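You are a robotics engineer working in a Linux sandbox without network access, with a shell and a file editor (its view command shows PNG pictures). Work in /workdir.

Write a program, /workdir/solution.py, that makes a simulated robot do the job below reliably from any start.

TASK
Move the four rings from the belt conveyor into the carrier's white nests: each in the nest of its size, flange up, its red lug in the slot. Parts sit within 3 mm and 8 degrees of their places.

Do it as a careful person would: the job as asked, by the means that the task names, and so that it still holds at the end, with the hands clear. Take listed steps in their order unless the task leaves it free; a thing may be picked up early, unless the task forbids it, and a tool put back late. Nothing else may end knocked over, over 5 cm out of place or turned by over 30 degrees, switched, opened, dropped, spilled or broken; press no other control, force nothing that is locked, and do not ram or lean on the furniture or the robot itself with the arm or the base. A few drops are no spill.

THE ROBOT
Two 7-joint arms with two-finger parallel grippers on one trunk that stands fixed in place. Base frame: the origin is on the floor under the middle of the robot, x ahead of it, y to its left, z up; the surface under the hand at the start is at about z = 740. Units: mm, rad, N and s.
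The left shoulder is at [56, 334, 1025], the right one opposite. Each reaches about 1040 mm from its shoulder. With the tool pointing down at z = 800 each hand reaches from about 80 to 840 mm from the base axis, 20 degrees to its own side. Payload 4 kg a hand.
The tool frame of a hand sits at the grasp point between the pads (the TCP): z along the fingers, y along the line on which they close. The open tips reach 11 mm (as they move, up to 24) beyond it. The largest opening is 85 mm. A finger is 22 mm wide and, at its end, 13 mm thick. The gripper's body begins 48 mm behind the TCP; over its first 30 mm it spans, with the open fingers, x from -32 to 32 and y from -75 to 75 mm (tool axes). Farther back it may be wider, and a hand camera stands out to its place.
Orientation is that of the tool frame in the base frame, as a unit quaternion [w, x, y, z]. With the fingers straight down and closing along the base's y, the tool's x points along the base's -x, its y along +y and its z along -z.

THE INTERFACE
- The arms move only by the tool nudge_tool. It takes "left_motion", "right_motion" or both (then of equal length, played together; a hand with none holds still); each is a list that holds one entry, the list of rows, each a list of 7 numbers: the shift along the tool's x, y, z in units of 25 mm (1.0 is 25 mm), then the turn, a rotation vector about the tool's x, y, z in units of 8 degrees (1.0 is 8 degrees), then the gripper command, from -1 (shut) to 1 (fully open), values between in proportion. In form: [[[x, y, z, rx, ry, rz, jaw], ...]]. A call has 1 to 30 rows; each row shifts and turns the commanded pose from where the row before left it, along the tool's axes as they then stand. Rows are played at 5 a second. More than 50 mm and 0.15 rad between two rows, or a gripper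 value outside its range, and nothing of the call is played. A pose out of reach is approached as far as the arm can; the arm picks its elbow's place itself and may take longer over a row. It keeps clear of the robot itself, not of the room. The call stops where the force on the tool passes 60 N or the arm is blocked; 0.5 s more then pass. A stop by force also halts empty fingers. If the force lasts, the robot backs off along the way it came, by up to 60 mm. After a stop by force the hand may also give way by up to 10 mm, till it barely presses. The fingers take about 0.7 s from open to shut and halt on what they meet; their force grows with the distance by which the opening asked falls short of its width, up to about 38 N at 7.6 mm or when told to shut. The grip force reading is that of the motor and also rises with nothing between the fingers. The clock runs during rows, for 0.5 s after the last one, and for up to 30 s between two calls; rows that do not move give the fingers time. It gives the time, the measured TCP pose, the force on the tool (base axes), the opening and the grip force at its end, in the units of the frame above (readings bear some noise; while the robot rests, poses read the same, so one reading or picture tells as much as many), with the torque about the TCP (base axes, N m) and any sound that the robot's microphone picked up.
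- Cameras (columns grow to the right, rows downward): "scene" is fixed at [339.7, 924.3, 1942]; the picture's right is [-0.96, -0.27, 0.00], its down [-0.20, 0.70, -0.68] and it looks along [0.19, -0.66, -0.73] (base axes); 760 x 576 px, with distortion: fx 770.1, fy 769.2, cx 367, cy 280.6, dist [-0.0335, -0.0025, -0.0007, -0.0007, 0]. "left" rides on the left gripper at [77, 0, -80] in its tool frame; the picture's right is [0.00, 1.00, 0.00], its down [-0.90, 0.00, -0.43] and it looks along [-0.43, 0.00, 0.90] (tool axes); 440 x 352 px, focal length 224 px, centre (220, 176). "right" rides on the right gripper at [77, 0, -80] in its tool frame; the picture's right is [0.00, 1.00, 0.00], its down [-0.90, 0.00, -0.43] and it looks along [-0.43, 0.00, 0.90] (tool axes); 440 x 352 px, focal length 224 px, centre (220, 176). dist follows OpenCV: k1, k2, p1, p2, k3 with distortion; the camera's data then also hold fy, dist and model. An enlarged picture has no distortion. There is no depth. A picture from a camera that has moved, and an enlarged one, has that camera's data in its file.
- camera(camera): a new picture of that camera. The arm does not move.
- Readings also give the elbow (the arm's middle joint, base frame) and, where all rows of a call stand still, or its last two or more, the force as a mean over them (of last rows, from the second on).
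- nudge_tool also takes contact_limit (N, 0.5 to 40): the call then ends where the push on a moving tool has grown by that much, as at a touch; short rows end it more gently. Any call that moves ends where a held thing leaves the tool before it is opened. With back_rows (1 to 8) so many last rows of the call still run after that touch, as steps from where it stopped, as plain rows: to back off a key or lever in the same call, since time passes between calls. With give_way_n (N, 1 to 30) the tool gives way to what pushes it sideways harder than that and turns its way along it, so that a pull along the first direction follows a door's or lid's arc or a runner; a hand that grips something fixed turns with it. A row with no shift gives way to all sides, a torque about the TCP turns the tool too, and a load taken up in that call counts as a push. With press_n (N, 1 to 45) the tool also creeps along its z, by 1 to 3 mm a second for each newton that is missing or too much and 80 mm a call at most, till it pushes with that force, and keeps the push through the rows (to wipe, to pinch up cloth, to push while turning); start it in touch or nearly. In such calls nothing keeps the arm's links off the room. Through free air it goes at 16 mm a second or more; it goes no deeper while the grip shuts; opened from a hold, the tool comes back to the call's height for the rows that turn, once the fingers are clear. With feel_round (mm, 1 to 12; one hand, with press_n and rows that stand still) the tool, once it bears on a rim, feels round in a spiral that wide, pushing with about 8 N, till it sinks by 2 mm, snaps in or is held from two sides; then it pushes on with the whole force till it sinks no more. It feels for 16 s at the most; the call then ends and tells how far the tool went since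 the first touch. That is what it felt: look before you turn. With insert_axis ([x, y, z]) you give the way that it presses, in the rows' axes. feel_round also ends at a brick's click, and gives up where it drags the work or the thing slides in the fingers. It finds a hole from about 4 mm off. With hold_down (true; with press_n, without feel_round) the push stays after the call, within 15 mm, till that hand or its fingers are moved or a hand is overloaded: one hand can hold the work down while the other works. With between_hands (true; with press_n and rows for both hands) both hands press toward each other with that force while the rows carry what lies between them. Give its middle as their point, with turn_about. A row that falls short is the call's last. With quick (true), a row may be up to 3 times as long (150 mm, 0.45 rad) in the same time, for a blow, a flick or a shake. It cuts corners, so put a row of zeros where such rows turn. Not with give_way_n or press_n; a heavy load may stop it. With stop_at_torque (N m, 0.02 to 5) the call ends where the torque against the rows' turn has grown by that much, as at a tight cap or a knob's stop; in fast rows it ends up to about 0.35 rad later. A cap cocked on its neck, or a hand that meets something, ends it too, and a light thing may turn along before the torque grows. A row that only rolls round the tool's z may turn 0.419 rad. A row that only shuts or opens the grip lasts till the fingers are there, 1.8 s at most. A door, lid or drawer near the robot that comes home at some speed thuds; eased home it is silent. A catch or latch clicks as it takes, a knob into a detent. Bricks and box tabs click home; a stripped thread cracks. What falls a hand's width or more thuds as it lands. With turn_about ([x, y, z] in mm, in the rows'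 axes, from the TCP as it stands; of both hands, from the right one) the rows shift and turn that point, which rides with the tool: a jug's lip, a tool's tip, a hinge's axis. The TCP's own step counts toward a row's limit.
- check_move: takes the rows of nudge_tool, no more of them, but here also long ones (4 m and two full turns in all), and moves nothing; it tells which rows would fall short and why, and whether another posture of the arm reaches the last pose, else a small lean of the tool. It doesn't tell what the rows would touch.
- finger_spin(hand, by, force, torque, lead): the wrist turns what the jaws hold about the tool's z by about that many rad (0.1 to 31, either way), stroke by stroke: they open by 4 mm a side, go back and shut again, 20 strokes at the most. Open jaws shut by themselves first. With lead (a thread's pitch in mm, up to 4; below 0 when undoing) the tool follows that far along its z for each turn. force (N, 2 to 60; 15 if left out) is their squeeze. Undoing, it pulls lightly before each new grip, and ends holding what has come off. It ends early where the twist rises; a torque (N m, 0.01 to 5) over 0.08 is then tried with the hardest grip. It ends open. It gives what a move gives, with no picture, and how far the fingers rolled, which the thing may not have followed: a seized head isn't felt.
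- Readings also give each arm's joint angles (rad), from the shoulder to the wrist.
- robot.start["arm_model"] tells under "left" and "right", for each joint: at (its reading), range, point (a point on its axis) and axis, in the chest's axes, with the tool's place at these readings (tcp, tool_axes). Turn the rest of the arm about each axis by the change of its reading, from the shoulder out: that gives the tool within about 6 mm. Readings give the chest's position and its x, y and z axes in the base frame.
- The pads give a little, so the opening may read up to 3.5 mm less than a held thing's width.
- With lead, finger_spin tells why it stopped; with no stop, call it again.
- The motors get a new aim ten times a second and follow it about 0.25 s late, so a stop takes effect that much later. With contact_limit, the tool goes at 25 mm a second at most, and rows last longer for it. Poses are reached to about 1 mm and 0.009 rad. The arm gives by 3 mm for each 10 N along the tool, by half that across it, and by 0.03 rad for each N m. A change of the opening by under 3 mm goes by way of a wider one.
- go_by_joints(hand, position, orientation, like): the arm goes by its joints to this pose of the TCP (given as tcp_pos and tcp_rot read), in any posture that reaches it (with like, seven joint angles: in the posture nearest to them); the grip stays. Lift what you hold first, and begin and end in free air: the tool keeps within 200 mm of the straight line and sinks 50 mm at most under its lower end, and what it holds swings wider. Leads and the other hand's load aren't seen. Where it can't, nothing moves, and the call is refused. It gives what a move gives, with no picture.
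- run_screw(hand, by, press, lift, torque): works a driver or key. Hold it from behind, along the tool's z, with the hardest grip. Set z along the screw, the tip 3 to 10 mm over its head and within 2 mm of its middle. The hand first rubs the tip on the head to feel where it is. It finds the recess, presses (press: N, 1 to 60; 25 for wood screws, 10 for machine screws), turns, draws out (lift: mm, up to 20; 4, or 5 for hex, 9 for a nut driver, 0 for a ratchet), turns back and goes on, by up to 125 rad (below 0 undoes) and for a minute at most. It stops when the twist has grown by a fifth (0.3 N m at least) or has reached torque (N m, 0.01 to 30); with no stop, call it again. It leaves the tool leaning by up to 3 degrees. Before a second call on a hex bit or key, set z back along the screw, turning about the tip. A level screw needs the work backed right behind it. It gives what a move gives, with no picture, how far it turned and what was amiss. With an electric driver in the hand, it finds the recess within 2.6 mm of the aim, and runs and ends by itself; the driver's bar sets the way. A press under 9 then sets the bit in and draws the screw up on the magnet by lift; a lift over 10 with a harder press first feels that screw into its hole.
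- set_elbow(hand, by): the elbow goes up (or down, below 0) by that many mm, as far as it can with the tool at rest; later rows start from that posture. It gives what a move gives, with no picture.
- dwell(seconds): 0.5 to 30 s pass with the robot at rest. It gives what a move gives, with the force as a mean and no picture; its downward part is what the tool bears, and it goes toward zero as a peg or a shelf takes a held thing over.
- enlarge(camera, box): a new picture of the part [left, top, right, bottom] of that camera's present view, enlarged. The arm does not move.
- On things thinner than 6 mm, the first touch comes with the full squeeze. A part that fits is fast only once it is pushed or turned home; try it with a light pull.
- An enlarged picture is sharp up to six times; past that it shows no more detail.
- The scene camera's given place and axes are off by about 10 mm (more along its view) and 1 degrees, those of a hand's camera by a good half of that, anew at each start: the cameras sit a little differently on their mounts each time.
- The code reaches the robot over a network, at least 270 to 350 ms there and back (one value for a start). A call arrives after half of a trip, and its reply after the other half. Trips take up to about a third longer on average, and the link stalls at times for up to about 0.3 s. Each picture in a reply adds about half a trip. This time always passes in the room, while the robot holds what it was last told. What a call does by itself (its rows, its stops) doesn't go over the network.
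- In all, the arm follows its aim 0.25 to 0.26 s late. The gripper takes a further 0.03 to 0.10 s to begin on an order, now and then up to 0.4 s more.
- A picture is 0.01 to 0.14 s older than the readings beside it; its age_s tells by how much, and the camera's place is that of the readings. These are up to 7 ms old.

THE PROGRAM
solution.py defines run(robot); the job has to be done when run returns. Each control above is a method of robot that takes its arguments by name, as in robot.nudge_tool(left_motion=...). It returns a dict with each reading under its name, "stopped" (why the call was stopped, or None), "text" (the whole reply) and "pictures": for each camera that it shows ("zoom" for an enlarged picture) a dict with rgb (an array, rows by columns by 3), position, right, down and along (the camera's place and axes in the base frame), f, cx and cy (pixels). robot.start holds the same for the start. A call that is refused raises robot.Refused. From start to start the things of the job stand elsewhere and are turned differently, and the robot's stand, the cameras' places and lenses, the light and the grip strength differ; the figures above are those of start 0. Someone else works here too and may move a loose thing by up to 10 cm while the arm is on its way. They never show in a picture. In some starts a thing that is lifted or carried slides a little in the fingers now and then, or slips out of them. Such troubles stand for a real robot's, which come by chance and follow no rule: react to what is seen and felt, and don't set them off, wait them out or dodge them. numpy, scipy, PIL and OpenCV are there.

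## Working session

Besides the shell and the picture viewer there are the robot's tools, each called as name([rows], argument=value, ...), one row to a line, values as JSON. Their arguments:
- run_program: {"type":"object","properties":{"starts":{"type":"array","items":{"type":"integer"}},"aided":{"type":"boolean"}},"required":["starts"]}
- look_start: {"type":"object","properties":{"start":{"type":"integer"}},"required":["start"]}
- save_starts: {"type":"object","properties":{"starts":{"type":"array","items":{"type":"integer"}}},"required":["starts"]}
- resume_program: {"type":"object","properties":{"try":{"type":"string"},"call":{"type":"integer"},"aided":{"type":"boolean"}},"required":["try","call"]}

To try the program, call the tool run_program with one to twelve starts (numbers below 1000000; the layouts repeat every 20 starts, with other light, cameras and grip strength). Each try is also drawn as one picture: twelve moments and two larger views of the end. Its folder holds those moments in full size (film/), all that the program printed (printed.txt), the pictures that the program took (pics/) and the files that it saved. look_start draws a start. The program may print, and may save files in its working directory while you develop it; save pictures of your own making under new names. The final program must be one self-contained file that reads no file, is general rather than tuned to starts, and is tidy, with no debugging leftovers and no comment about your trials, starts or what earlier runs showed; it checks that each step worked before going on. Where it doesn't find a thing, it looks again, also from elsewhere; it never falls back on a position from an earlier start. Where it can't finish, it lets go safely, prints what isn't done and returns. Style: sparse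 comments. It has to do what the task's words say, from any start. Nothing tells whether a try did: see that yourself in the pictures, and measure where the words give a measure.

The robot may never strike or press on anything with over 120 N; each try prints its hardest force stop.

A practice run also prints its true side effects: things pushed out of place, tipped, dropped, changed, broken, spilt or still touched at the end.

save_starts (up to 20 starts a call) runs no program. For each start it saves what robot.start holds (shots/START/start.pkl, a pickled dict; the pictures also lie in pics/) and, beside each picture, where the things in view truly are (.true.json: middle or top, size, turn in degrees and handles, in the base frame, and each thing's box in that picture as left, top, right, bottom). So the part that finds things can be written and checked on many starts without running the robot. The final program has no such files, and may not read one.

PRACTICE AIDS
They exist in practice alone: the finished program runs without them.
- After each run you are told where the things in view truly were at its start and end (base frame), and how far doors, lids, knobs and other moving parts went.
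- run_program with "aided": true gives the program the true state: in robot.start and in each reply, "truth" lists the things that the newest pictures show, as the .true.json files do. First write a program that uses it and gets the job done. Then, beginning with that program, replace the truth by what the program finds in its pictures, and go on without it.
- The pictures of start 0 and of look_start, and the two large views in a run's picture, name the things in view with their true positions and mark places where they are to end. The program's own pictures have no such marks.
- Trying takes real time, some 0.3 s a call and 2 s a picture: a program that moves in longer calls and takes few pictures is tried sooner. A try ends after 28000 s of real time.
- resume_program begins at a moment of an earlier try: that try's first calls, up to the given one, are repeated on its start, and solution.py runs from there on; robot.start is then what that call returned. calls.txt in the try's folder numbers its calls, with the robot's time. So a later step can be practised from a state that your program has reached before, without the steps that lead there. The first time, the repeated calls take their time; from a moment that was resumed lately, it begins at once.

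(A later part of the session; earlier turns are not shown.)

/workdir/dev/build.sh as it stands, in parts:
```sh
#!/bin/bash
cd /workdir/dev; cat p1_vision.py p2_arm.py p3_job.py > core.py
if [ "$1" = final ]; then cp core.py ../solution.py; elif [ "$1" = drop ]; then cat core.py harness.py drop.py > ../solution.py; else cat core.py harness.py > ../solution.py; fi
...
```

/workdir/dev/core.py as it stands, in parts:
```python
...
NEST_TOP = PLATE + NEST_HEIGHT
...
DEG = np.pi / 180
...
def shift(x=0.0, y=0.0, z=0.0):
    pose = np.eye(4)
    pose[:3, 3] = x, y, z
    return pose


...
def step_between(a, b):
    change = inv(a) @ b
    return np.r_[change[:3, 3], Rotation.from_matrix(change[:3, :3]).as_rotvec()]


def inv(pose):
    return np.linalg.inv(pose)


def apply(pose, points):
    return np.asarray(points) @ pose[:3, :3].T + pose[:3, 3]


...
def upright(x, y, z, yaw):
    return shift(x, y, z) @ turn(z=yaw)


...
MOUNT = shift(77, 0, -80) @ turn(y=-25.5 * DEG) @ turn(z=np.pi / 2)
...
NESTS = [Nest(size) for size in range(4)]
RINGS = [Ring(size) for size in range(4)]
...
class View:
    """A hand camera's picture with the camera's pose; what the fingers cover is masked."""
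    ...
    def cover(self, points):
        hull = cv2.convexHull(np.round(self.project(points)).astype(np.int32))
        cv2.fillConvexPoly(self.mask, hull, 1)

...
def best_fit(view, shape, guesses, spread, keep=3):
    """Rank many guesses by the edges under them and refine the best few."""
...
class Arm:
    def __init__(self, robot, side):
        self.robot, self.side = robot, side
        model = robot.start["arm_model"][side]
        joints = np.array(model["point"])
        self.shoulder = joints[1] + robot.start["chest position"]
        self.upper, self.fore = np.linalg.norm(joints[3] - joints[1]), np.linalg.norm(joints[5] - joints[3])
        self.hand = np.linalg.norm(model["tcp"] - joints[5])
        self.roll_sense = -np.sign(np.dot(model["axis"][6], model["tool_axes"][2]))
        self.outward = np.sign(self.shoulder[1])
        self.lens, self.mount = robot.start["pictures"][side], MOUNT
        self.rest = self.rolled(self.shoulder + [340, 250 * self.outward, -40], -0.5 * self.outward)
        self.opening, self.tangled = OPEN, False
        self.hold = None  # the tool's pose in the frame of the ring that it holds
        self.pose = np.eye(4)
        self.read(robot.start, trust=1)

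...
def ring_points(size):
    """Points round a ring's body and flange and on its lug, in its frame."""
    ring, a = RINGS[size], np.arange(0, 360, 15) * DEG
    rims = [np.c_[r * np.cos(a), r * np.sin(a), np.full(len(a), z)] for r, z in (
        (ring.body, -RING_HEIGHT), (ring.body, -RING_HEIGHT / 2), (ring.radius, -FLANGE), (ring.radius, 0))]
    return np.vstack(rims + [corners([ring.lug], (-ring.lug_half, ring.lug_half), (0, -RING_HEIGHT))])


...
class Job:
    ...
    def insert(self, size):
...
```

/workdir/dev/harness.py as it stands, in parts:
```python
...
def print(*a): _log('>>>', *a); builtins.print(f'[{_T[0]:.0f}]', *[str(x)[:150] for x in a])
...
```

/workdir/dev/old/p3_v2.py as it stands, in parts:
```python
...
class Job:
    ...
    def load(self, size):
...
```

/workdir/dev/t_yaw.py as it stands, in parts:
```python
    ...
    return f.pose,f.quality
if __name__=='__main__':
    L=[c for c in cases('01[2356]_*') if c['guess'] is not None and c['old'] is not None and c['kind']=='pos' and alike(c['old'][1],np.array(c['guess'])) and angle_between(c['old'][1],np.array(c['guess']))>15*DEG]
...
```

run_program(starts=[300,301,302,303,304,305,306,307,308,309,310,311], aided=false)

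```text
start 300: the program ran to its end; ended at 248 s after 128 calls; force stops 0; side effects: none; picture: runs/027_start300/film.png
truly, at the start (base frame, mm): smallest lugged ring middle [657.0, -218.0, 817.0], turned 7.0 degrees; small lugged ring middle [687.0, 227.0, 817.0], turned 119.0 degrees; large lugged ring middle [677.0, 130.0, 817.0], turned -101.0 degrees; largest lugged ring middle [669.0, -18.0, 817.0], turned 110.0 degrees; nest carrier middle [505.0, -100.0, 751.0], turned -90.0 degrees
truly, at the end (base frame, mm): smallest lugged ring middle [506.0, -49.0, 769.0], turned 0.0 degrees; small lugged ring middle [505.0, -249.0, 769.0], turned 90.0 degrees; large lugged ring middle [505.0, 49.0, 769.0], turned -91.0 degrees; largest lugged ring middle [504.0, -149.0, 769.0], turned 180.0 degrees; nest carrier middle [505.0, -100.0, 751.0], turned -90.0 degrees
All four rings are in their nests.

start 301: the program ran to its end; ended at 886 s after 385 calls; force stops 0; side effects: none; picture: runs/027_start301/film.png
truly, at the start (base frame, mm): smallest lugged ring middle [558.0, 91.0, 817.0], turned -27.0 degrees; small lugged ring middle [556.0, 428.0, 817.0], turned 41.0 degrees; large lugged ring middle [559.0, -39.0, 817.0], turned -70.0 degrees; largest lugged ring middle [570.0, 191.0, 817.0], turned -91.0 degrees; nest carrier middle [405.0, 100.0, 751.0], turned -90.0 degrees; leaflet middle [764.0, 230.0, 873.0], turned -95.0 degrees
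truly, at the end (base frame, mm): smallest lugged ring middle [406.0, 151.0, 769.0], turned 0.0 degrees; small lugged ring middle [406.0, -49.0, 769.0], turned 90.0 degrees; large lugged ring middle [405.0, 249.0, 769.0], turned -89.0 degrees; largest lugged ring middle [404.0, 50.0, 769.0], turned 180.0 degrees; nest carrier middle [405.0, 100.0, 751.0], turned -90.0 degrees
small ring: it slipped out of the fingers
small ring: it slipped out of the fingers
small ring: it is no longer where it was
large ring: it slipped out of the fingers
largest ring: it slipped out of the fingers
largest ring: it slipped out of the fingers
largest ring: it slipped out of the fingers
All four rings are in their nests.

start 302: the program ran to its end; ended at 232 s after 133 calls; force stops 0; side effects: none; picture: runs/027_start302/film.png
truly, at the start (base frame, mm): smallest lugged ring middle [630.0, -444.0, 817.0], turned 95.0 degrees; small lugged ring middle [606.0, 223.0, 817.0], turned -151.0 degrees; large lugged ring middle [632.0, -363.0, 817.0], turned 135.0 degrees; largest lugged ring middle [619.0, -166.0, 817.0], turned 27.0 degrees; nest carrier middle [455.0, -100.0, 751.0], turned -90.0 degrees; two-way radio middle [880.0, -300.0, 832.0], turned -80.0 degrees
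truly, at the end (base frame, mm): smallest lugged ring middle [457.0, -50.0, 769.0], turned 1.0 degrees; small lugged ring middle [455.0, -249.0, 769.0], turned 90.0 degrees; large lugged ring middle [455.0, 48.0, 769.0], turned -90.0 degrees; largest lugged ring middle [454.0, -150.0, 769.0], turned 180.0 degrees; nest carrier middle [455.0, -100.0, 751.0], turned -90.0 degrees
All four rings are in their nests.

start 303: the program ran to its end; ended at 264 s after 128 calls; force stops 0; side effects: none; picture: runs/027_start303/film.png
truly, at the start (base frame, mm): smallest lugged ring middle [641.0, -349.0, 817.0], turned -155.0 degrees; small lugged ring middle [635.0, 217.0, 817.0], turned 154.0 degrees; large lugged ring middle [617.0, -160.0, 817.0], turned 84.0 degrees; largest lugged ring middle [617.0, 48.0, 817.0], turned 108.0 degrees; nest carrier middle [455.0, -50.0, 751.0], turned -90.0 degrees
truly, at the end (base frame, mm): smallest lugged ring middle [457.0, 0.0, 769.0], turned 0.0 degrees; small lugged ring middle [455.0, -198.0, 769.0], turned 90.0 degrees; large lugged ring middle [455.0, 99.0, 769.0], turned -91.0 degrees; largest lugged ring middle [453.0, -100.0, 769.0], turned 180.0 degrees; nest carrier middle [455.0, -50.0, 751.0], turned -90.0 degrees
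All four rings are in their nests.

start 304: the program ran to its end; ended at 253 s after 127 calls; force stops 0; side effects: none; picture: runs/027_start304/film.png
truly, at the start (base frame, mm): smallest lugged ring middle [604.0, -167.0, 817.0], turned 145.0 degrees; small lugged ring middle [624.0, 288.0, 817.0], turned 52.0 degrees; large lugged ring middle [620.0, 103.0, 817.0], turned -150.0 degrees; largest lugged ring middle [613.0, 2.0, 817.0], turned 94.0 degrees; nest carrier middle [455.0, 0.0, 751.0], turned -90.0 degrees; leaflet middle [831.0, 125.0, 873.0], turned -100.0 degrees; two-way radio middle [880.0, -200.0, 832.0], turned -80.0 degrees
truly, at the end (base frame, mm): smallest lugged ring middle [457.0, 50.0, 769.0], turned -1.0 degrees; small lugged ring middle [455.0, -148.0, 769.0], turned 90.0 degrees; large lugged ring middle [456.0, 149.0, 769.0], turned -90.0 degrees; largest lugged ring middle [454.0, -50.0, 769.0], turned 179.0 degrees; nest carrier middle [455.0, 0.0, 751.0], turned -90.0 degrees
small ring: it is no longer where it was
All four rings are in their nests.

start 305: the program ran to its end; ended at 321 s after 164 calls; force stops 0; side effects: none; picture: runs/027_start305/film.png
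truly, at the start (base frame, mm): smallest lugged ring middle [596.0, -224.0, 817.0], turned -125.0 degrees; small lugged ring middle [600.0, 125.0, 817.0], turned -87.0 degrees; large lugged ring middle [637.0, -122.0, 817.0], turned 86.0 degrees; largest lugged ring middle [609.0, -27.0, 817.0], turned 129.0 degrees; nest carrier middle [455.0, -50.0, 751.0], turned -90.0 degrees; leaflet middle [837.0, 76.0, 873.0], turned -98.0 degrees; two-way radio middle [880.0, -250.0, 832.0], turned -80.0 degrees
truly, at the end (base frame, mm): smallest lugged ring middle [457.0, 1.0, 769.0], turned 0.0 degrees; large lugged ring middle [455.0, 98.0, 769.0], turned -90.0 degrees; largest lugged ring middle [453.0, -100.0, 769.0], turned -180.0 degrees; nest carrier middle [455.0, -50.0, 751.0], turned -90.0 degrees
small ring: it slipped out of the fingers
All four rings are in their nests.

start 306: the program ran to its end; ended at 307 s after 155 calls; force stops 0; side effects: none; picture: runs/027_start306/film.png
truly, at the start (base frame, mm): smallest lugged ring middle [598.0, -185.0, 817.0], turned 78.0 degrees; small lugged ring middle [610.0, 260.0, 817.0], turned 23.0 degrees; large lugged ring middle [614.0, -295.0, 817.0], turned 135.0 degrees; largest lugged ring middle [625.0, 33.0, 817.0], turned -57.0 degrees; nest carrier middle [455.0, 50.0, 751.0], turned -90.0 degrees; two-way radio middle [880.0, -150.0, 832.0], turned -80.0 degrees
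truly, at the end (base frame, mm): smallest lugged ring middle [456.0, 100.0, 769.0], turned 1.0 degrees; large lugged ring middle [455.0, 199.0, 769.0], turned -91.0 degrees; largest lugged ring middle [453.0, -1.0, 769.0], turned 180.0 degrees; nest carrier middle [455.0, 50.0, 751.0], turned -90.0 degrees
large ring: it slipped out of the fingers
All four rings are in their nests.

start 307: the program ran to its end; ended at 467 s after 234 calls; force stops 0; side effects: none; picture: runs/027_start307/film.png
truly, at the start (base frame, mm): smallest lugged ring middle [603.0, -66.0, 817.0], turned 141.0 degrees; small lugged ring middle [628.0, 278.0, 817.0], turned -100.0 degrees; large lugged ring middle [635.0, -194.0, 817.0], turned -132.0 degrees; largest lugged ring middle [614.0, 167.0, 817.0], turned -94.0 degrees; nest carrier middle [455.0, -50.0, 751.0], turned -90.0 degrees; leaflet middle [854.0, 11.0, 873.0], turned -88.0 degrees; two-way radio middle [880.0, -250.0, 832.0], turned -80.0 degrees
truly, at the end (base frame, mm): smallest lugged ring middle [457.0, 0.0, 769.0], turned 0.0 degrees; small lugged ring middle [455.0, -198.0, 769.0], turned 90.0 degrees; large lugged ring middle [455.0, 98.0, 769.0], turned -90.0 degrees; largest lugged ring middle [454.0, -100.0, 769.0], turned -180.0 degrees; nest carrier middle [455.0, -50.0, 751.0], turned -90.0 degrees
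small ring: it slipped out of the fingers
small ring: it isn't where it was put down
small ring: it slipped out of the fingers
largest ring: it slipped out of the fingers
All four rings are in their nests.

start 308: the program ran to its end; ended at 261 s after 133 calls; force stops 0; side effects: none; picture: runs/027_start308/film.png
truly, at the start (base frame, mm): smallest lugged ring middle [702.0, -268.0, 817.0], turned -178.0 degrees; small lugged ring middle [709.0, 43.0, 817.0], turned -25.0 degrees; large lugged ring middle [724.0, -46.0, 817.0], turned -25.0 degrees; largest lugged ring middle [725.0, 283.0, 817.0], turned -73.0 degrees; nest carrier middle [555.0, 50.0, 751.0], turned -90.0 degrees
truly, at the end (base frame, mm): smallest lugged ring middle [557.0, 101.0, 769.0], turned 0.0 degrees; small lugged ring middle [554.0, -98.0, 769.0], turned 90.0 degrees; large lugged ring middle [555.0, 198.0, 769.0], turned -89.0 degrees; largest lugged ring middle [553.0, 1.0, 769.0], turned 180.0 degrees; nest carrier middle [555.0, 50.0, 751.0], turned -90.0 degrees
All four rings are in their nests.

start 309: the program ran to its end; ended at 248 s after 127 calls; force stops 0; side effects: none; picture: runs/027_start309/film.png
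truly, at the start (base frame, mm): smallest lugged ring middle [591.0, -174.0, 817.0], turned -51.0 degrees; small lugged ring middle [554.0, 294.0, 817.0], turned -161.0 degrees; large lugged ring middle [571.0, -56.0, 817.0], turned -82.0 degrees; largest lugged ring middle [574.0, 138.0, 817.0], turned -50.0 degrees; nest carrier middle [405.0, 0.0, 751.0], turned -90.0 degrees; two-way radio middle [830.0, -200.0, 832.0], turned -80.0 degrees; leaflet middle [852.0, 173.0, 873.0], turned -90.0 degrees
truly, at the end (base frame, mm): smallest lugged ring middle [407.0, 51.0, 769.0], turned 1.0 degrees; small lugged ring middle [405.0, -148.0, 769.0], turned 90.0 degrees; large lugged ring middle [405.0, 150.0, 769.0], turned -90.0 degrees; largest lugged ring middle [404.0, -50.0, 769.0], turned -180.0 degrees; nest carrier middle [405.0, 0.0, 751.0], turned -90.0 degrees
All four rings are in their nests.

start 310: the program ran to its end; ended at 267 s after 131 calls; force stops 0; side effects: none; picture: runs/027_start310/film.png
truly, at the start (base frame, mm): smallest lugged ring middle [666.0, -196.0, 817.0], turned 168.0 degrees; small lugged ring middle [651.0, 175.0, 817.0], turned -19.0 degrees; large lugged ring middle [678.0, -36.0, 817.0], turned 127.0 degrees; largest lugged ring middle [681.0, 273.0, 817.0], turned 54.0 degrees; nest carrier middle [505.0, 0.0, 751.0], turned -90.0 degrees
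truly, at the end (base frame, mm): smallest lugged ring middle [507.0, 50.0, 769.0], turned 0.0 degrees; small lugged ring middle [505.0, -148.0, 769.0], turned 90.0 degrees; large lugged ring middle [505.0, 149.0, 769.0], turned -91.0 degrees; largest lugged ring middle [504.0, -50.0, 769.0], turned 179.0 degrees; nest carrier middle [505.0, 0.0, 751.0], turned -90.0 degrees
All four rings are in their nests.

start 311: the program ran to its end; ended at 345 s after 151 calls; force stops 0; side effects: none; picture: runs/027_start311/film.png
truly, at the start (base frame, mm): smallest lugged ring middle [721.0, -413.0, 817.0], turned 7.0 degrees; small lugged ring middle [729.0, 76.0, 817.0], turned -150.0 degrees; large lugged ring middle [722.0, -279.0, 817.0], turned -73.0 degrees; largest lugged ring middle [719.0, -55.0, 817.0], turned -69.0 degrees; nest carrier middle [555.0, -100.0, 751.0], turned -90.0 degrees
truly, at the end (base frame, mm): smallest lugged ring middle [556.0, -50.0, 769.0], turned -2.0 degrees; small lugged ring middle [555.0, -248.0, 769.0], turned 90.0 degrees; large lugged ring middle [555.0, 49.0, 769.0], turned -90.0 degrees; largest lugged ring middle [554.0, -150.0, 769.0], turned 179.0 degrees; nest carrier middle [555.0, -100.0, 751.0], turned -90.0 degrees
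smallest ring: it slipped out of the fingers
All four rings are in their nests.
```

```bash
cd /workdir; for r in 027_start305 027_start306; do ls runs/$r/film; ls runs/$r/pics/*.png | tail -6; done
```

```text
00_0s.png
01_21s.png
02_43s.png
03_64s.png
04_85s.png
05_107s.png
06_119s.png
07_151s.png
08_188s.png
09_225s.png
10_275s.png
11_321s.png
runs/027_start305/pics/186_right.png
runs/027_start305/pics/187_zoom.png
runs/027_start305/pics/189_zoom.png
runs/027_start305/pics/192_left.png
runs/027_start305/pics/193_zoom.png
runs/027_start305/pics/194_zoom.png
00_0s.png
01_21s.png
02_41s.png
03_61s.png
04_83s.png
05_107s.png
06_121s.png
07_149s.png
08_181s.png
09_215s.png
10_259s.png
11_307s.png
runs/027_start306/pics/178_right.png
runs/027_start306/pics/179_zoom.png
runs/027_start306/pics/180_zoom.png
runs/027_start306/pics/183_left.png
runs/027_start306/pics/184_zoom.png
runs/027_start306/pics/185_zoom.png
```

View /workdir/runs/027_start305/film.png

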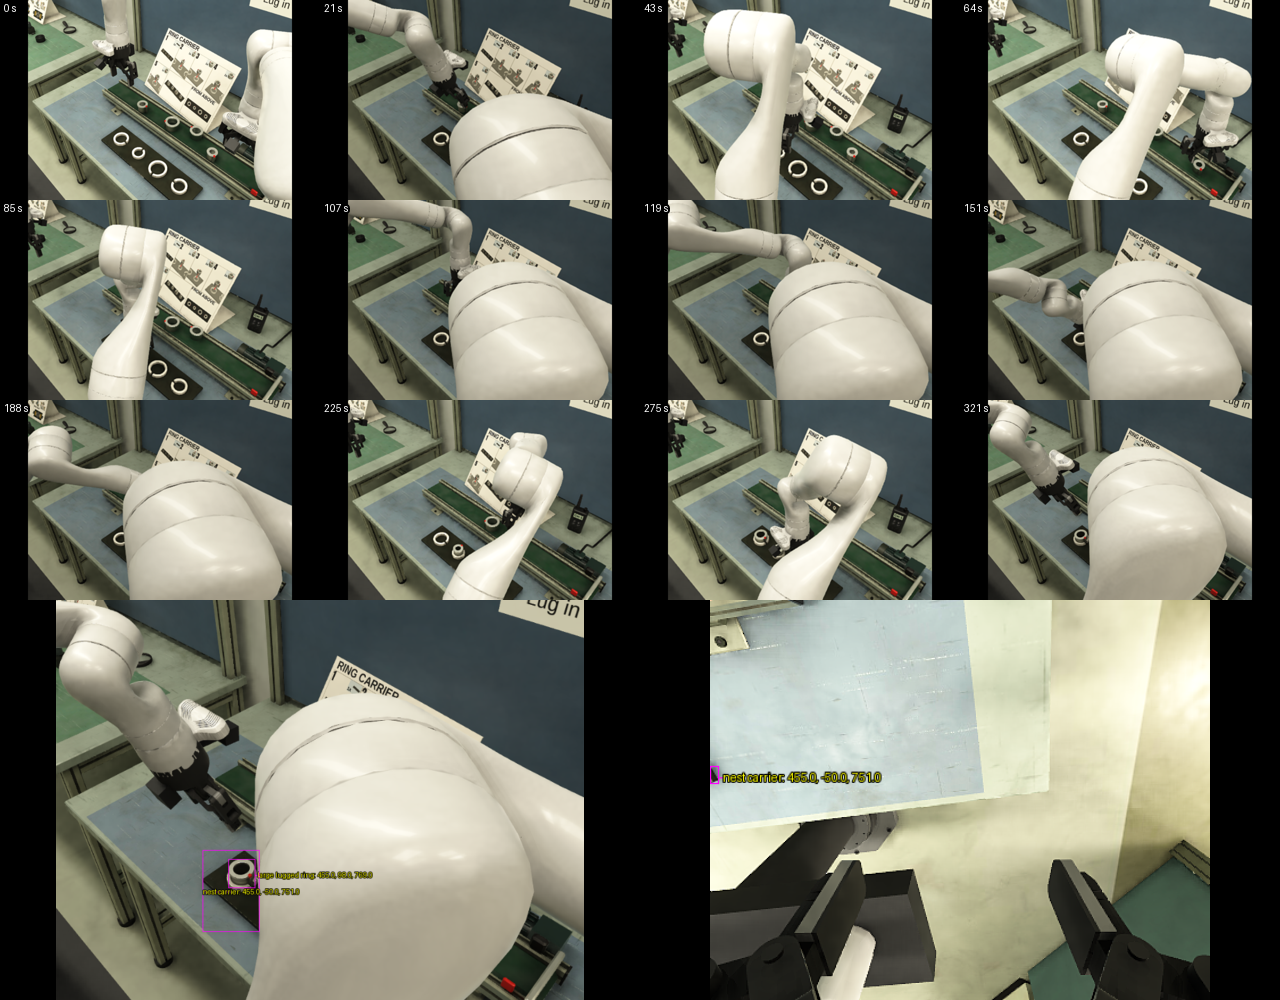

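View /workdir/runs/027_start306/film.png

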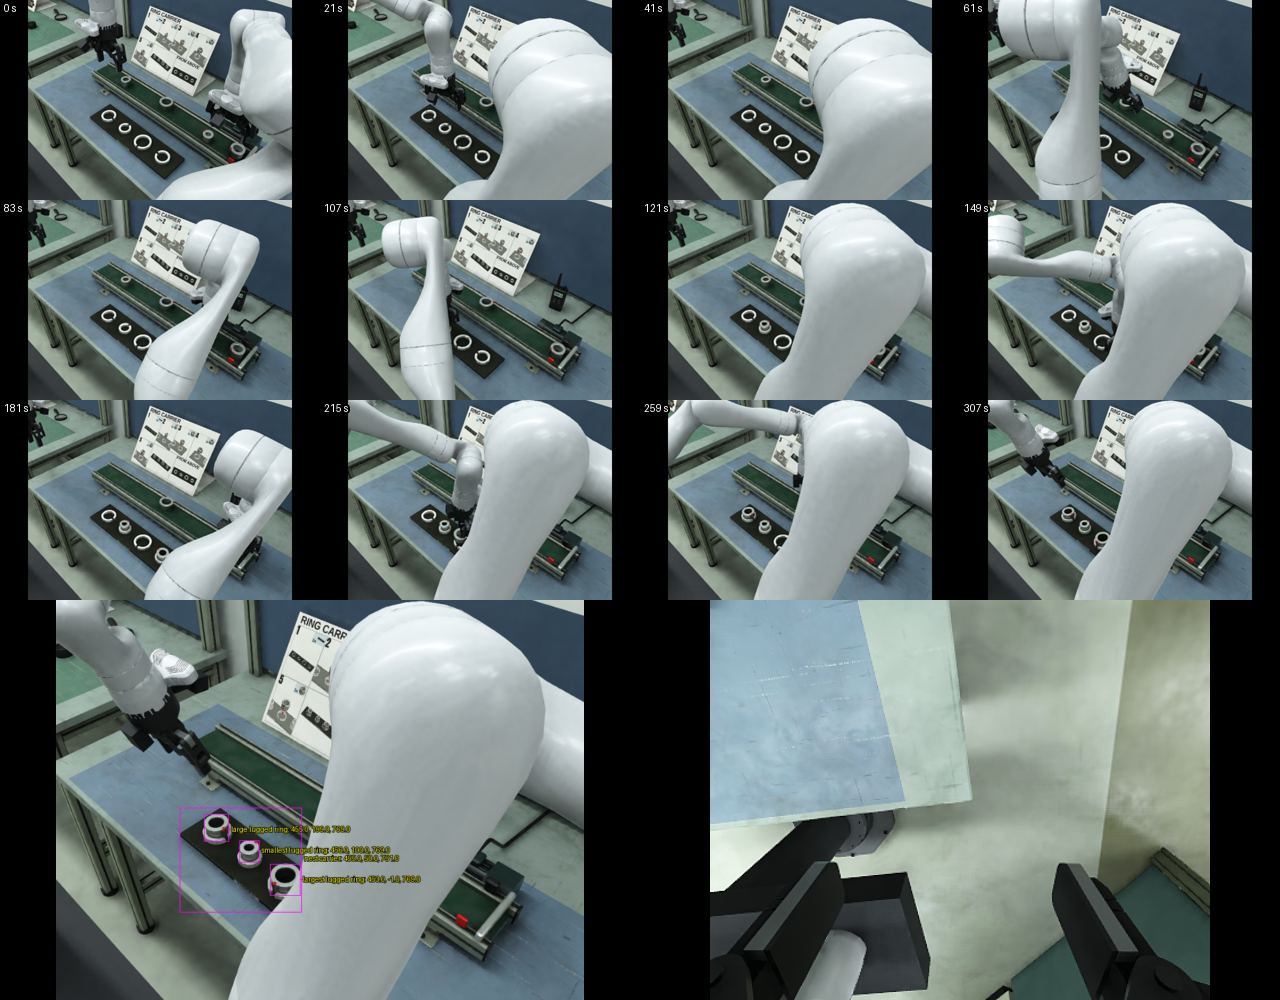

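```bash
cd /workdir; python3 -c "
from PIL import Image
rows=[['runs/027_start305/pics/'+n for n in ('186_right.png','187_zoom.png','189_zoom.png','192_left.png')],['runs/027_start306/pics/'+n for n in ('178_right.png','179_zoom.png','180_zoom.png','183_left.png')]]
im=Image.new('RGB',(1760,704))
for i,r in enumerate(rows):
    for j,p in enumerate(r): im.paste(Image.open(p).convert('RGB').resize((440,352)),(440*j,352*i))
im.save('/tmp/chk.png')"
```

```text
(no output)
```

View /tmp/chk.png

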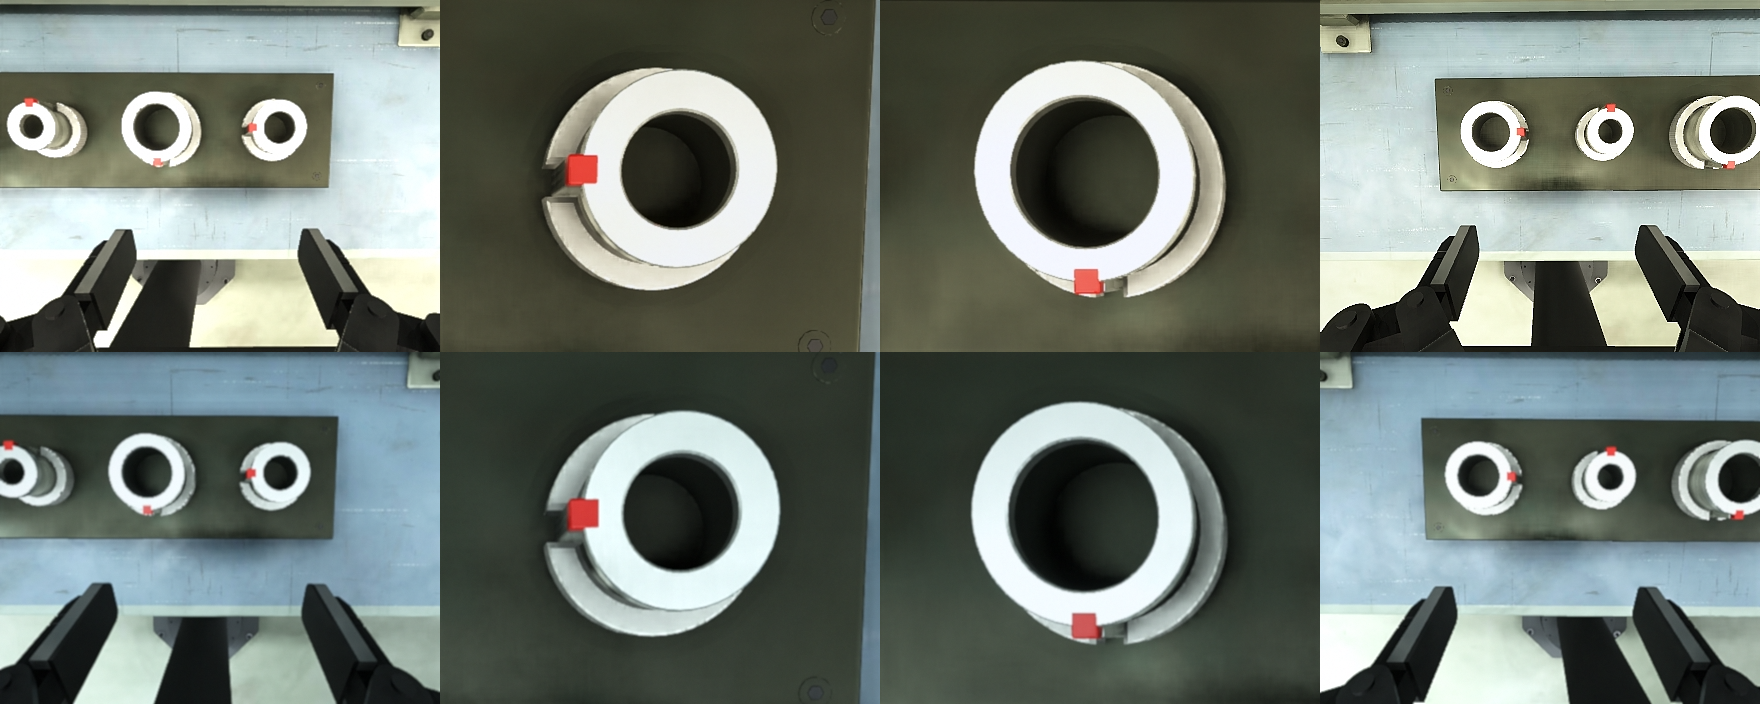

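```bash
cd /workdir/dev; cat > /tmp/meas.py <<'E'
import sys, json, numpy as np
sys.path.insert(0,'/workdir/dev')
from core import *
from PIL import Image
def measure(path, size, nest_guess):
    d=json.load(open(path.replace('.png','.json'))); d['rgb']=np.array(Image.open(path).convert('RGB'))
    cam=shift(*d['position']); cam[:3,:3]=Rotation.from_matrix(np.array([d['right'],d['down'],d['along']]).T).as_matrix()
    v=View(d,cam@inv(MOUNT),MOUNT,85)
    offs=[shift(x,y) for x in range(-12,13,3) for y in range(-12,13,3)]
    ring=best_fit(v,RINGS[size],[o@nest_guess@shift(z=23.5) for o in offs],(5,5,5,.05,.05,.1),6)
    v.cover(apply(ring.pose,ring_points(size)*[1.04,1.04,1.0]))
    nest=best_fit(v,NESTS[size],[o@nest_guess for o in offs],(5,5,5,.02,.02,.1),6)
    s=step_between(nest.pose@shift(z=23.5),ring.pose)
    print(path[-32:],'ring q %.2f nest q %.2f'%(ring.quality,nest.quality),'offset mm',s[:3].round(1),'deg',(s[3:]/DEG).round(1))
if __name__=='__main__':
    for a in sys.argv[1:]:
        p,x,y=a.split(','); measure(p,1,upright(float(x),float(y),NEST_TOP,np.pi/2))
E
python3 /tmp/meas.py /workdir/runs/027_start305/pics/187_zoom.png,455,-200 /workdir/runs/027_start306/pics/179_zoom.png,455,-100
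```

```text
s/027_start305/pics/187_zoom.png ring q 0.82 nest q 0.45 offset mm [-0.6  0.1 -1.3] deg [-0.3 -0.5 -0.2]
s/027_start306/pics/179_zoom.png ring q 0.76 nest q 0.48 offset mm [-1.  -0.2 -1.8] deg [ 0.3 -0.1  1.4]
```

run_program(starts=[312,313,314,315,316,317,318,319,320,321,322,323], aided=false)

```text
start 312: the program ran to its end; ended at 219 s after 122 calls; force stops 0; side effects: none; picture: runs/028_start312/film.png
truly, at the start (base frame, mm): smallest lugged ring middle [639.0, -289.0, 817.0], turned -154.0 degrees; small lugged ring middle [601.0, 119.0, 817.0], turned 25.0 degrees; large lugged ring middle [626.0, -195.0, 817.0], turned -18.0 degrees; largest lugged ring middle [633.0, -79.0, 818.0], turned 25.0 degrees; leaflet middle [823.0, 103.0, 873.0], turned -100.0 degrees; nest carrier middle [455.0, -100.0, 751.0], turned -90.0 degrees
truly, at the end (base frame, mm): smallest lugged ring middle [457.0, -50.0, 769.0], turned 0.0 degrees; small lugged ring middle [455.0, -249.0, 769.0], turned 90.0 degrees; large lugged ring middle [455.0, 49.0, 769.0], turned -90.0 degrees; largest lugged ring middle [454.0, -150.0, 769.0], turned -180.0 degrees; nest carrier middle [455.0, -100.0, 751.0], turned -90.0 degrees
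All four rings are in their nests.

start 313: the program ran to its end; ended at 254 s after 124 calls; force stops 0; side effects: none; picture: runs/028_start313/film.png
truly, at the start (base frame, mm): smallest lugged ring middle [559.0, -158.0, 817.0], turned -175.0 degrees; small lugged ring middle [564.0, 188.0, 817.0], turned 133.0 degrees; large lugged ring middle [552.0, -83.0, 817.0], turned 138.0 degrees; largest lugged ring middle [569.0, 82.0, 817.0], turned 110.0 degrees; nest carrier middle [405.0, 0.0, 751.0], turned -90.0 degrees; leaflet middle [819.0, 138.0, 873.0], turned -95.0 degrees
truly, at the end (base frame, mm): smallest lugged ring middle [407.0, 50.0, 769.0], turned 0.0 degrees; small lugged ring middle [406.0, -149.0, 769.0], turned 90.0 degrees; large lugged ring middle [405.0, 149.0, 769.0], turned -90.0 degrees; largest lugged ring middle [403.0, -50.0, 769.0], turned 180.0 degrees; nest carrier middle [405.0, 0.0, 751.0], turned -90.0 degrees
All four rings are in their nests.

start 314: the program ran to its end; ended at 263 s after 134 calls; force stops 0; side effects: none; picture: runs/028_start314/film.png
truly, at the start (base frame, mm): smallest lugged ring middle [631.0, -375.0, 817.0], turned -28.0 degrees; small lugged ring middle [611.0, 259.0, 817.0], turned -104.0 degrees; large lugged ring middle [636.0, -219.0, 817.0], turned -173.0 degrees; largest lugged ring middle [619.0, -54.0, 817.0], turned -52.0 degrees; nest carrier middle [455.0, -50.0, 751.0], turned -90.0 degrees; leaflet middle [841.0, 87.0, 873.0], turned -83.0 degrees
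truly, at the end (base frame, mm): smallest lugged ring middle [456.0, 0.0, 769.0], turned -1.0 degrees; large lugged ring middle [455.0, 98.0, 769.0], turned -90.0 degrees; largest lugged ring middle [454.0, -100.0, 769.0], turned 180.0 degrees; nest carrier middle [455.0, -50.0, 751.0], turned -90.0 degrees
largest ring: it is no longer where it was
All four rings are in their nests.

start 315: the program ran to its end; ended at 223 s after 125 calls; force stops 0; side effects: none; picture: runs/028_start315/film.png
truly, at the start (base frame, mm): smallest lugged ring middle [551.0, -382.0, 817.0], turned 160.0 degrees; small lugged ring middle [569.0, 100.0, 817.0], turned -168.0 degrees; large lugged ring middle [555.0, -148.0, 817.0], turned -150.0 degrees; largest lugged ring middle [579.0, -33.0, 817.0], turned 148.0 degrees; nest carrier middle [405.0, -50.0, 751.0], turned -90.0 degrees; leaflet middle [782.0, 181.0, 873.0], turned -93.0 degrees
truly, at the end (base frame, mm): smallest lugged ring middle [406.0, 0.0, 769.0], turned -1.0 degrees; small lugged ring middle [405.0, -199.0, 769.0], turned 90.0 degrees; large lugged ring middle [405.0, 99.0, 769.0], turned -90.0 degrees; largest lugged ring middle [404.0, -100.0, 769.0], turned 180.0 degrees; nest carrier middle [405.0, -50.0, 751.0], turned -90.0 degrees
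All four rings are in their nests.

start 316: the program ran to its end; ended at 291 s after 146 calls; force stops 0; side effects: none; picture: runs/028_start316/film.png
truly, at the start (base frame, mm): smallest lugged ring middle [671.0, -267.0, 817.0], turned 88.0 degrees; small lugged ring middle [662.0, 136.0, 817.0], turned 52.0 degrees; large lugged ring middle [684.0, -85.0, 817.0], turned 130.0 degrees; largest lugged ring middle [666.0, 39.0, 817.0], turned 109.0 degrees; nest carrier middle [505.0, -50.0, 751.0], turned -90.0 degrees
truly, at the end (base frame, mm): smallest lugged ring middle [507.0, 0.0, 769.0], turned 0.0 degrees; large lugged ring middle [505.0, 99.0, 769.0], turned -90.0 degrees; largest lugged ring middle [504.0, -100.0, 769.0], turned 178.0 degrees; nest carrier middle [505.0, -50.0, 751.0], turned -90.0 degrees
smallest ring: it slides in the fingers
largest ring: it slipped out of the fingers
All four rings are in their nests.

start 317: the program ran to its end; ended at 259 s after 149 calls; force stops 0; side effects: none; picture: runs/028_start317/film.png
truly, at the start (base frame, mm): smallest lugged ring middle [626.0, -115.0, 817.0], turned 103.0 degrees; small lugged ring middle [610.0, 339.0, 817.0], turned -33.0 degrees; large lugged ring middle [622.0, 8.0, 817.0], turned 107.0 degrees; largest lugged ring middle [629.0, 161.0, 817.0], turned 119.0 degrees; nest carrier middle [455.0, 0.0, 751.0], turned -90.0 degrees; leaflet middle [831.0, 264.0, 873.0], turned -104.0 degrees; two-way radio middle [880.0, -200.0, 832.0], turned -80.0 degrees
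truly, at the end (base frame, mm): smallest lugged ring middle [456.0, 50.0, 769.0], turned 0.0 degrees; small lugged ring middle [455.0, -148.0, 769.0], turned 91.0 degrees; large lugged ring middle [456.0, 148.0, 769.0], turned -90.0 degrees; largest lugged ring middle [453.0, -50.0, 769.0], turned -180.0 degrees; nest carrier middle [455.0, 0.0, 751.0], turned -90.0 degrees
small ring: it slipped out of the fingers
All four rings are in their nests.

start 318: the program ran to its end; ended at 223 s after 124 calls; force stops 0; side effects: none; picture: runs/028_start318/film.png
truly, at the start (base frame, mm): smallest lugged ring middle [577.0, -315.0, 817.0], turned 83.0 degrees; small lugged ring middle [569.0, 107.0, 817.0], turned -85.0 degrees; large lugged ring middle [571.0, -63.0, 817.0], turned -48.0 degrees; largest lugged ring middle [569.0, 32.0, 817.0], turned 110.0 degrees; nest carrier middle [405.0, -50.0, 751.0], turned -90.0 degrees; leaflet middle [764.0, 65.0, 873.0], turned -97.0 degrees
truly, at the end (base frame, mm): smallest lugged ring middle [407.0, 1.0, 769.0], turned 0.0 degrees; large lugged ring middle [405.0, 98.0, 769.0], turned -90.0 degrees; largest lugged ring middle [403.0, -100.0, 769.0], turned -180.0 degrees; nest carrier middle [405.0, -50.0, 751.0], turned -90.0 degrees
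All four rings are in their nests.

start 319: the program ran to its end; ended at 218 s after 125 calls; force stops 0; side effects: none; picture: runs/028_start319/film.png
truly, at the start (base frame, mm): smallest lugged ring middle [558.0, -234.0, 817.0], turned 75.0 degrees; small lugged ring middle [559.0, 322.0, 817.0], turned 98.0 degrees; large lugged ring middle [554.0, -90.0, 817.0], turned 48.0 degrees; largest lugged ring middle [570.0, 71.0, 817.0], turned -1.0 degrees; nest carrier middle [405.0, 50.0, 751.0], turned -90.0 degrees; leaflet middle [810.0, 256.0, 873.0], turned -85.0 degrees; two-way radio middle [830.0, -150.0, 832.0], turned -80.0 degrees
truly, at the end (base frame, mm): smallest lugged ring middle [407.0, 100.0, 769.0], turned -1.0 degrees; small lugged ring middle [405.0, -98.0, 769.0], turned 90.0 degrees; large lugged ring middle [405.0, 199.0, 769.0], turned -90.0 degrees; largest lugged ring middle [404.0, 0.0, 769.0], turned 180.0 degrees; nest carrier middle [405.0, 50.0, 751.0], turned -90.0 degrees
All four rings are in their nests.

start 320: the program ran to its end; ended at 248 s after 130 calls; force stops 0; side effects: none; picture: runs/028_start320/film.png
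truly, at the start (base frame, mm): smallest lugged ring middle [657.0, -218.0, 817.0], turned 7.0 degrees; small lugged ring middle [687.0, 227.0, 817.0], turned 119.0 degrees; large lugged ring middle [677.0, 130.0, 817.0], turned -101.0 degrees; largest lugged ring middle [669.0, -19.0, 817.0], turned 110.0 degrees; nest carrier middle [505.0, -100.0, 751.0], turned -90.0 degrees
truly, at the end (base frame, mm): smallest lugged ring middle [507.0, -50.0, 769.0], turned 0.0 degrees; small lugged ring middle [506.0, -249.0, 769.0], turned 90.0 degrees; large lugged ring middle [504.0, 49.0, 769.0], turned -90.0 degrees; largest lugged ring middle [504.0, -150.0, 769.0], turned 180.0 degrees; nest carrier middle [505.0, -100.0, 751.0], turned -90.0 degrees
All four rings are in their nests.

start 321: the program ran to its end; ended at 356 s after 185 calls; force stops 0; side effects: none; picture: runs/028_start321/film.png
truly, at the start (base frame, mm): smallest lugged ring middle [558.0, 91.0, 817.0], turned -27.0 degrees; small lugged ring middle [556.0, 428.0, 817.0], turned 41.0 degrees; large lugged ring middle [559.0, -39.0, 817.0], turned -70.0 degrees; largest lugged ring middle [570.0, 191.0, 817.0], turned -91.0 degrees; nest carrier middle [405.0, 100.0, 751.0], turned -90.0 degrees; leaflet middle [764.0, 230.0, 873.0], turned -95.0 degrees
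truly, at the end (base frame, mm): smallest lugged ring middle [407.0, 149.0, 769.0], turned 1.0 degrees; small lugged ring middle [405.0, -49.0, 769.0], turned 90.0 degrees; large lugged ring middle [406.0, 248.0, 769.0], turned -90.0 degrees; largest lugged ring middle [403.0, 50.0, 769.0], turned 180.0 degrees; nest carrier middle [405.0, 100.0, 751.0], turned -90.0 degrees
largest ring: it slides in the fingers
largest ring: it slides in the fingers
All four rings are in their nests.

start 322: the program ran to its end; ended at 84 s after 40 calls; force stops 0; side effects: none; picture: runs/028_start322/film.png
truly, at the start (base frame, mm): smallest lugged ring middle [630.0, -444.0, 817.0], turned 95.0 degrees; small lugged ring middle [606.0, 223.0, 817.0], turned -151.0 degrees; large lugged ring middle [632.0, -363.0, 817.0], turned 135.0 degrees; largest lugged ring middle [619.0, -166.0, 817.0], turned 27.0 degrees; nest carrier middle [455.0, -100.0, 751.0], turned -90.0 degrees; leaflet middle [853.0, 18.0, 873.0], turned -83.0 degrees; two-way radio middle [880.0, -300.0, 832.0], turned -80.0 degrees
truly, at the end (base frame, mm): smallest lugged ring middle [630.0, -444.0, 817.0], turned 95.0 degrees; small lugged ring middle [606.0, 223.0, 817.0], turned -151.0 degrees; large lugged ring middle [632.0, -363.0, 817.0], turned 135.0 degrees; largest lugged ring middle [619.0, -166.0, 817.0], turned 27.0 degrees; nest carrier middle [455.0, -100.0, 751.0], turned -90.0 degrees
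stopped: the right camera's views of the nests don't agree
Not in their nests: smallest, small, large, largest.

start 323: the program ran to its end; ended at 256 s after 130 calls; force stops 0; side effects: none; picture: runs/028_start323/film.png
truly, at the start (base frame, mm): smallest lugged ring middle [641.0, -349.0, 817.0], turned -155.0 degrees; small lugged ring middle [635.0, 217.0, 817.0], turned 154.0 degrees; large lugged ring middle [617.0, -160.0, 817.0], turned 84.0 degrees; largest lugged ring middle [617.0, 48.0, 817.0], turned 108.0 degrees; nest carrier middle [455.0, -50.0, 751.0], turned -90.0 degrees; leaflet middle [851.0, 193.0, 873.0], turned -94.0 degrees
truly, at the end (base frame, mm): smallest lugged ring middle [456.0, 0.0, 769.0], turned 0.0 degrees; small lugged ring middle [454.0, -198.0, 769.0], turned 90.0 degrees; large lugged ring middle [455.0, 99.0, 769.0], turned -91.0 degrees; largest lugged ring middle [454.0, -100.0, 769.0], turned 179.0 degrees; nest carrier middle [455.0, -50.0, 751.0], turned -90.0 degrees
All four rings are in their nests.
```

```bash
cd /workdir; cat runs/028_start322/calls.txt | cut -c1-160; ls runs/028_start322/pics/*.png; python3 -c "
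from PIL import Image
import glob
ps=sorted(glob.glob('runs/028_start322/pics/*_right.png'))[-12:]
im=Image.new('RGB',(1760,352*3))
for k,p in enumerate(ps): im.paste(Image.open(p).convert('RGB').resize((440,352)),(440*(k%4),352*(k//4)))
im.save('/tmp/chk.png'); print(ps)"; cat runs/028_start322/pics/$(ls runs/028_start322/pics | grep right.json | tail -1)
```

```text
1 5.8 s nudge_tool
2 8.2 s nudge_tool
3 8.6 s camera
4 12.8 s nudge_tool
5 13.2 s camera
6 17.5 s nudge_tool
7 17.9 s camera
8 21.4 s nudge_tool
9 21.7 s camera
10 22.4 s enlarge
11 23.4 s enlarge
12 26.2 s nudge_tool
13 26.7 s camera
14 27.2 s enlarge
15 31.3 s nudge_tool
16 36.5 s nudge_tool
17 36.9 s camera
18 41.3 s nudge_tool
19 41.8 s camera
20 45.8 s nudge_tool
21 46.2 s camera
22 48.3 s nudge_tool
23 48.7 s camera
24 52.9 s nudge_tool
25 53.3 s camera
26 57.4 s nudge_tool
27 57.9 s camera
28 60.0 s nudge_tool
29 60.5 s camera
30 64.7 s nudge_tool
31 65.0 s camera
32 69.1 s nudge_tool
33 69.4 s camera
34 71.7 s nudge_tool
35 72.1 s camera
36 76.3 s nudge_tool
37 76.7 s camera
38 81.0 s nudge_tool
39 81.5 s camera
40 83.6 s nudge_tool
runs/028_start322/pics/000_left.png
runs/028_start322/pics/000_right.png
runs/028_start322/pics/000_scene.png
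runs/028_start322/pics/004_left.png
runs/028_start322/pics/007_left.png
runs/028_start322/pics/009_left.png
runs/028_start322/pics/012_left.png
runs/028_start322/pics/013_zoom.png
runs/028_start322/pics/014_zoom.png
runs/028_start322/pics/016_left.png
runs/028_start322/pics/018_zoom.png
runs/028_start322/pics/022_right.png
runs/028_start322/pics/024_right.png
runs/028_start322/pics/027_right.png
runs/028_start322/pics/030_right.png
runs/028_start322/pics/032_right.png
runs/028_start322/pics/035_right.png
runs/028_start322/pics/037_right.png
runs/028_start322/pics/040_right.png
runs/028_start322/pics/042_right.png
runs/028_start322/pics/045_right.png
runs/028_start322/pics/047_right.png
runs/028_start322/pics/050_right.png
['runs/028_start322/pics/022_right.png', 'runs/028_start322/pics/024_right.png', 'runs/028_start322/pics/027_right.png', 'runs/028_start322/pics/030_right.png', 'runs/028_start322/pics/032_right.png', 'runs/028_start322/pics/035_right.png', 'runs/028_start322/pics/037_right.png', 'runs/028_start322/pics/040_right.png', 'runs/028_start322/pics/042_right.png', 'runs/028_start322/pics/045_right.png', 'runs/028_start322/pics/047_right.png', 'runs/028_start322/pics/050_right.png']
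{"position": [412.6, -60.5, 997.8], "right": [0.8381, 0.5455, 0.0005], "down": [0.4931, -0.7581, 0.4267], "along": [0.2331, -0.3573, -0.9044], "f": 224.4, "cx": 220.0, "cy": 176.0, "age_s": 0.05}
```

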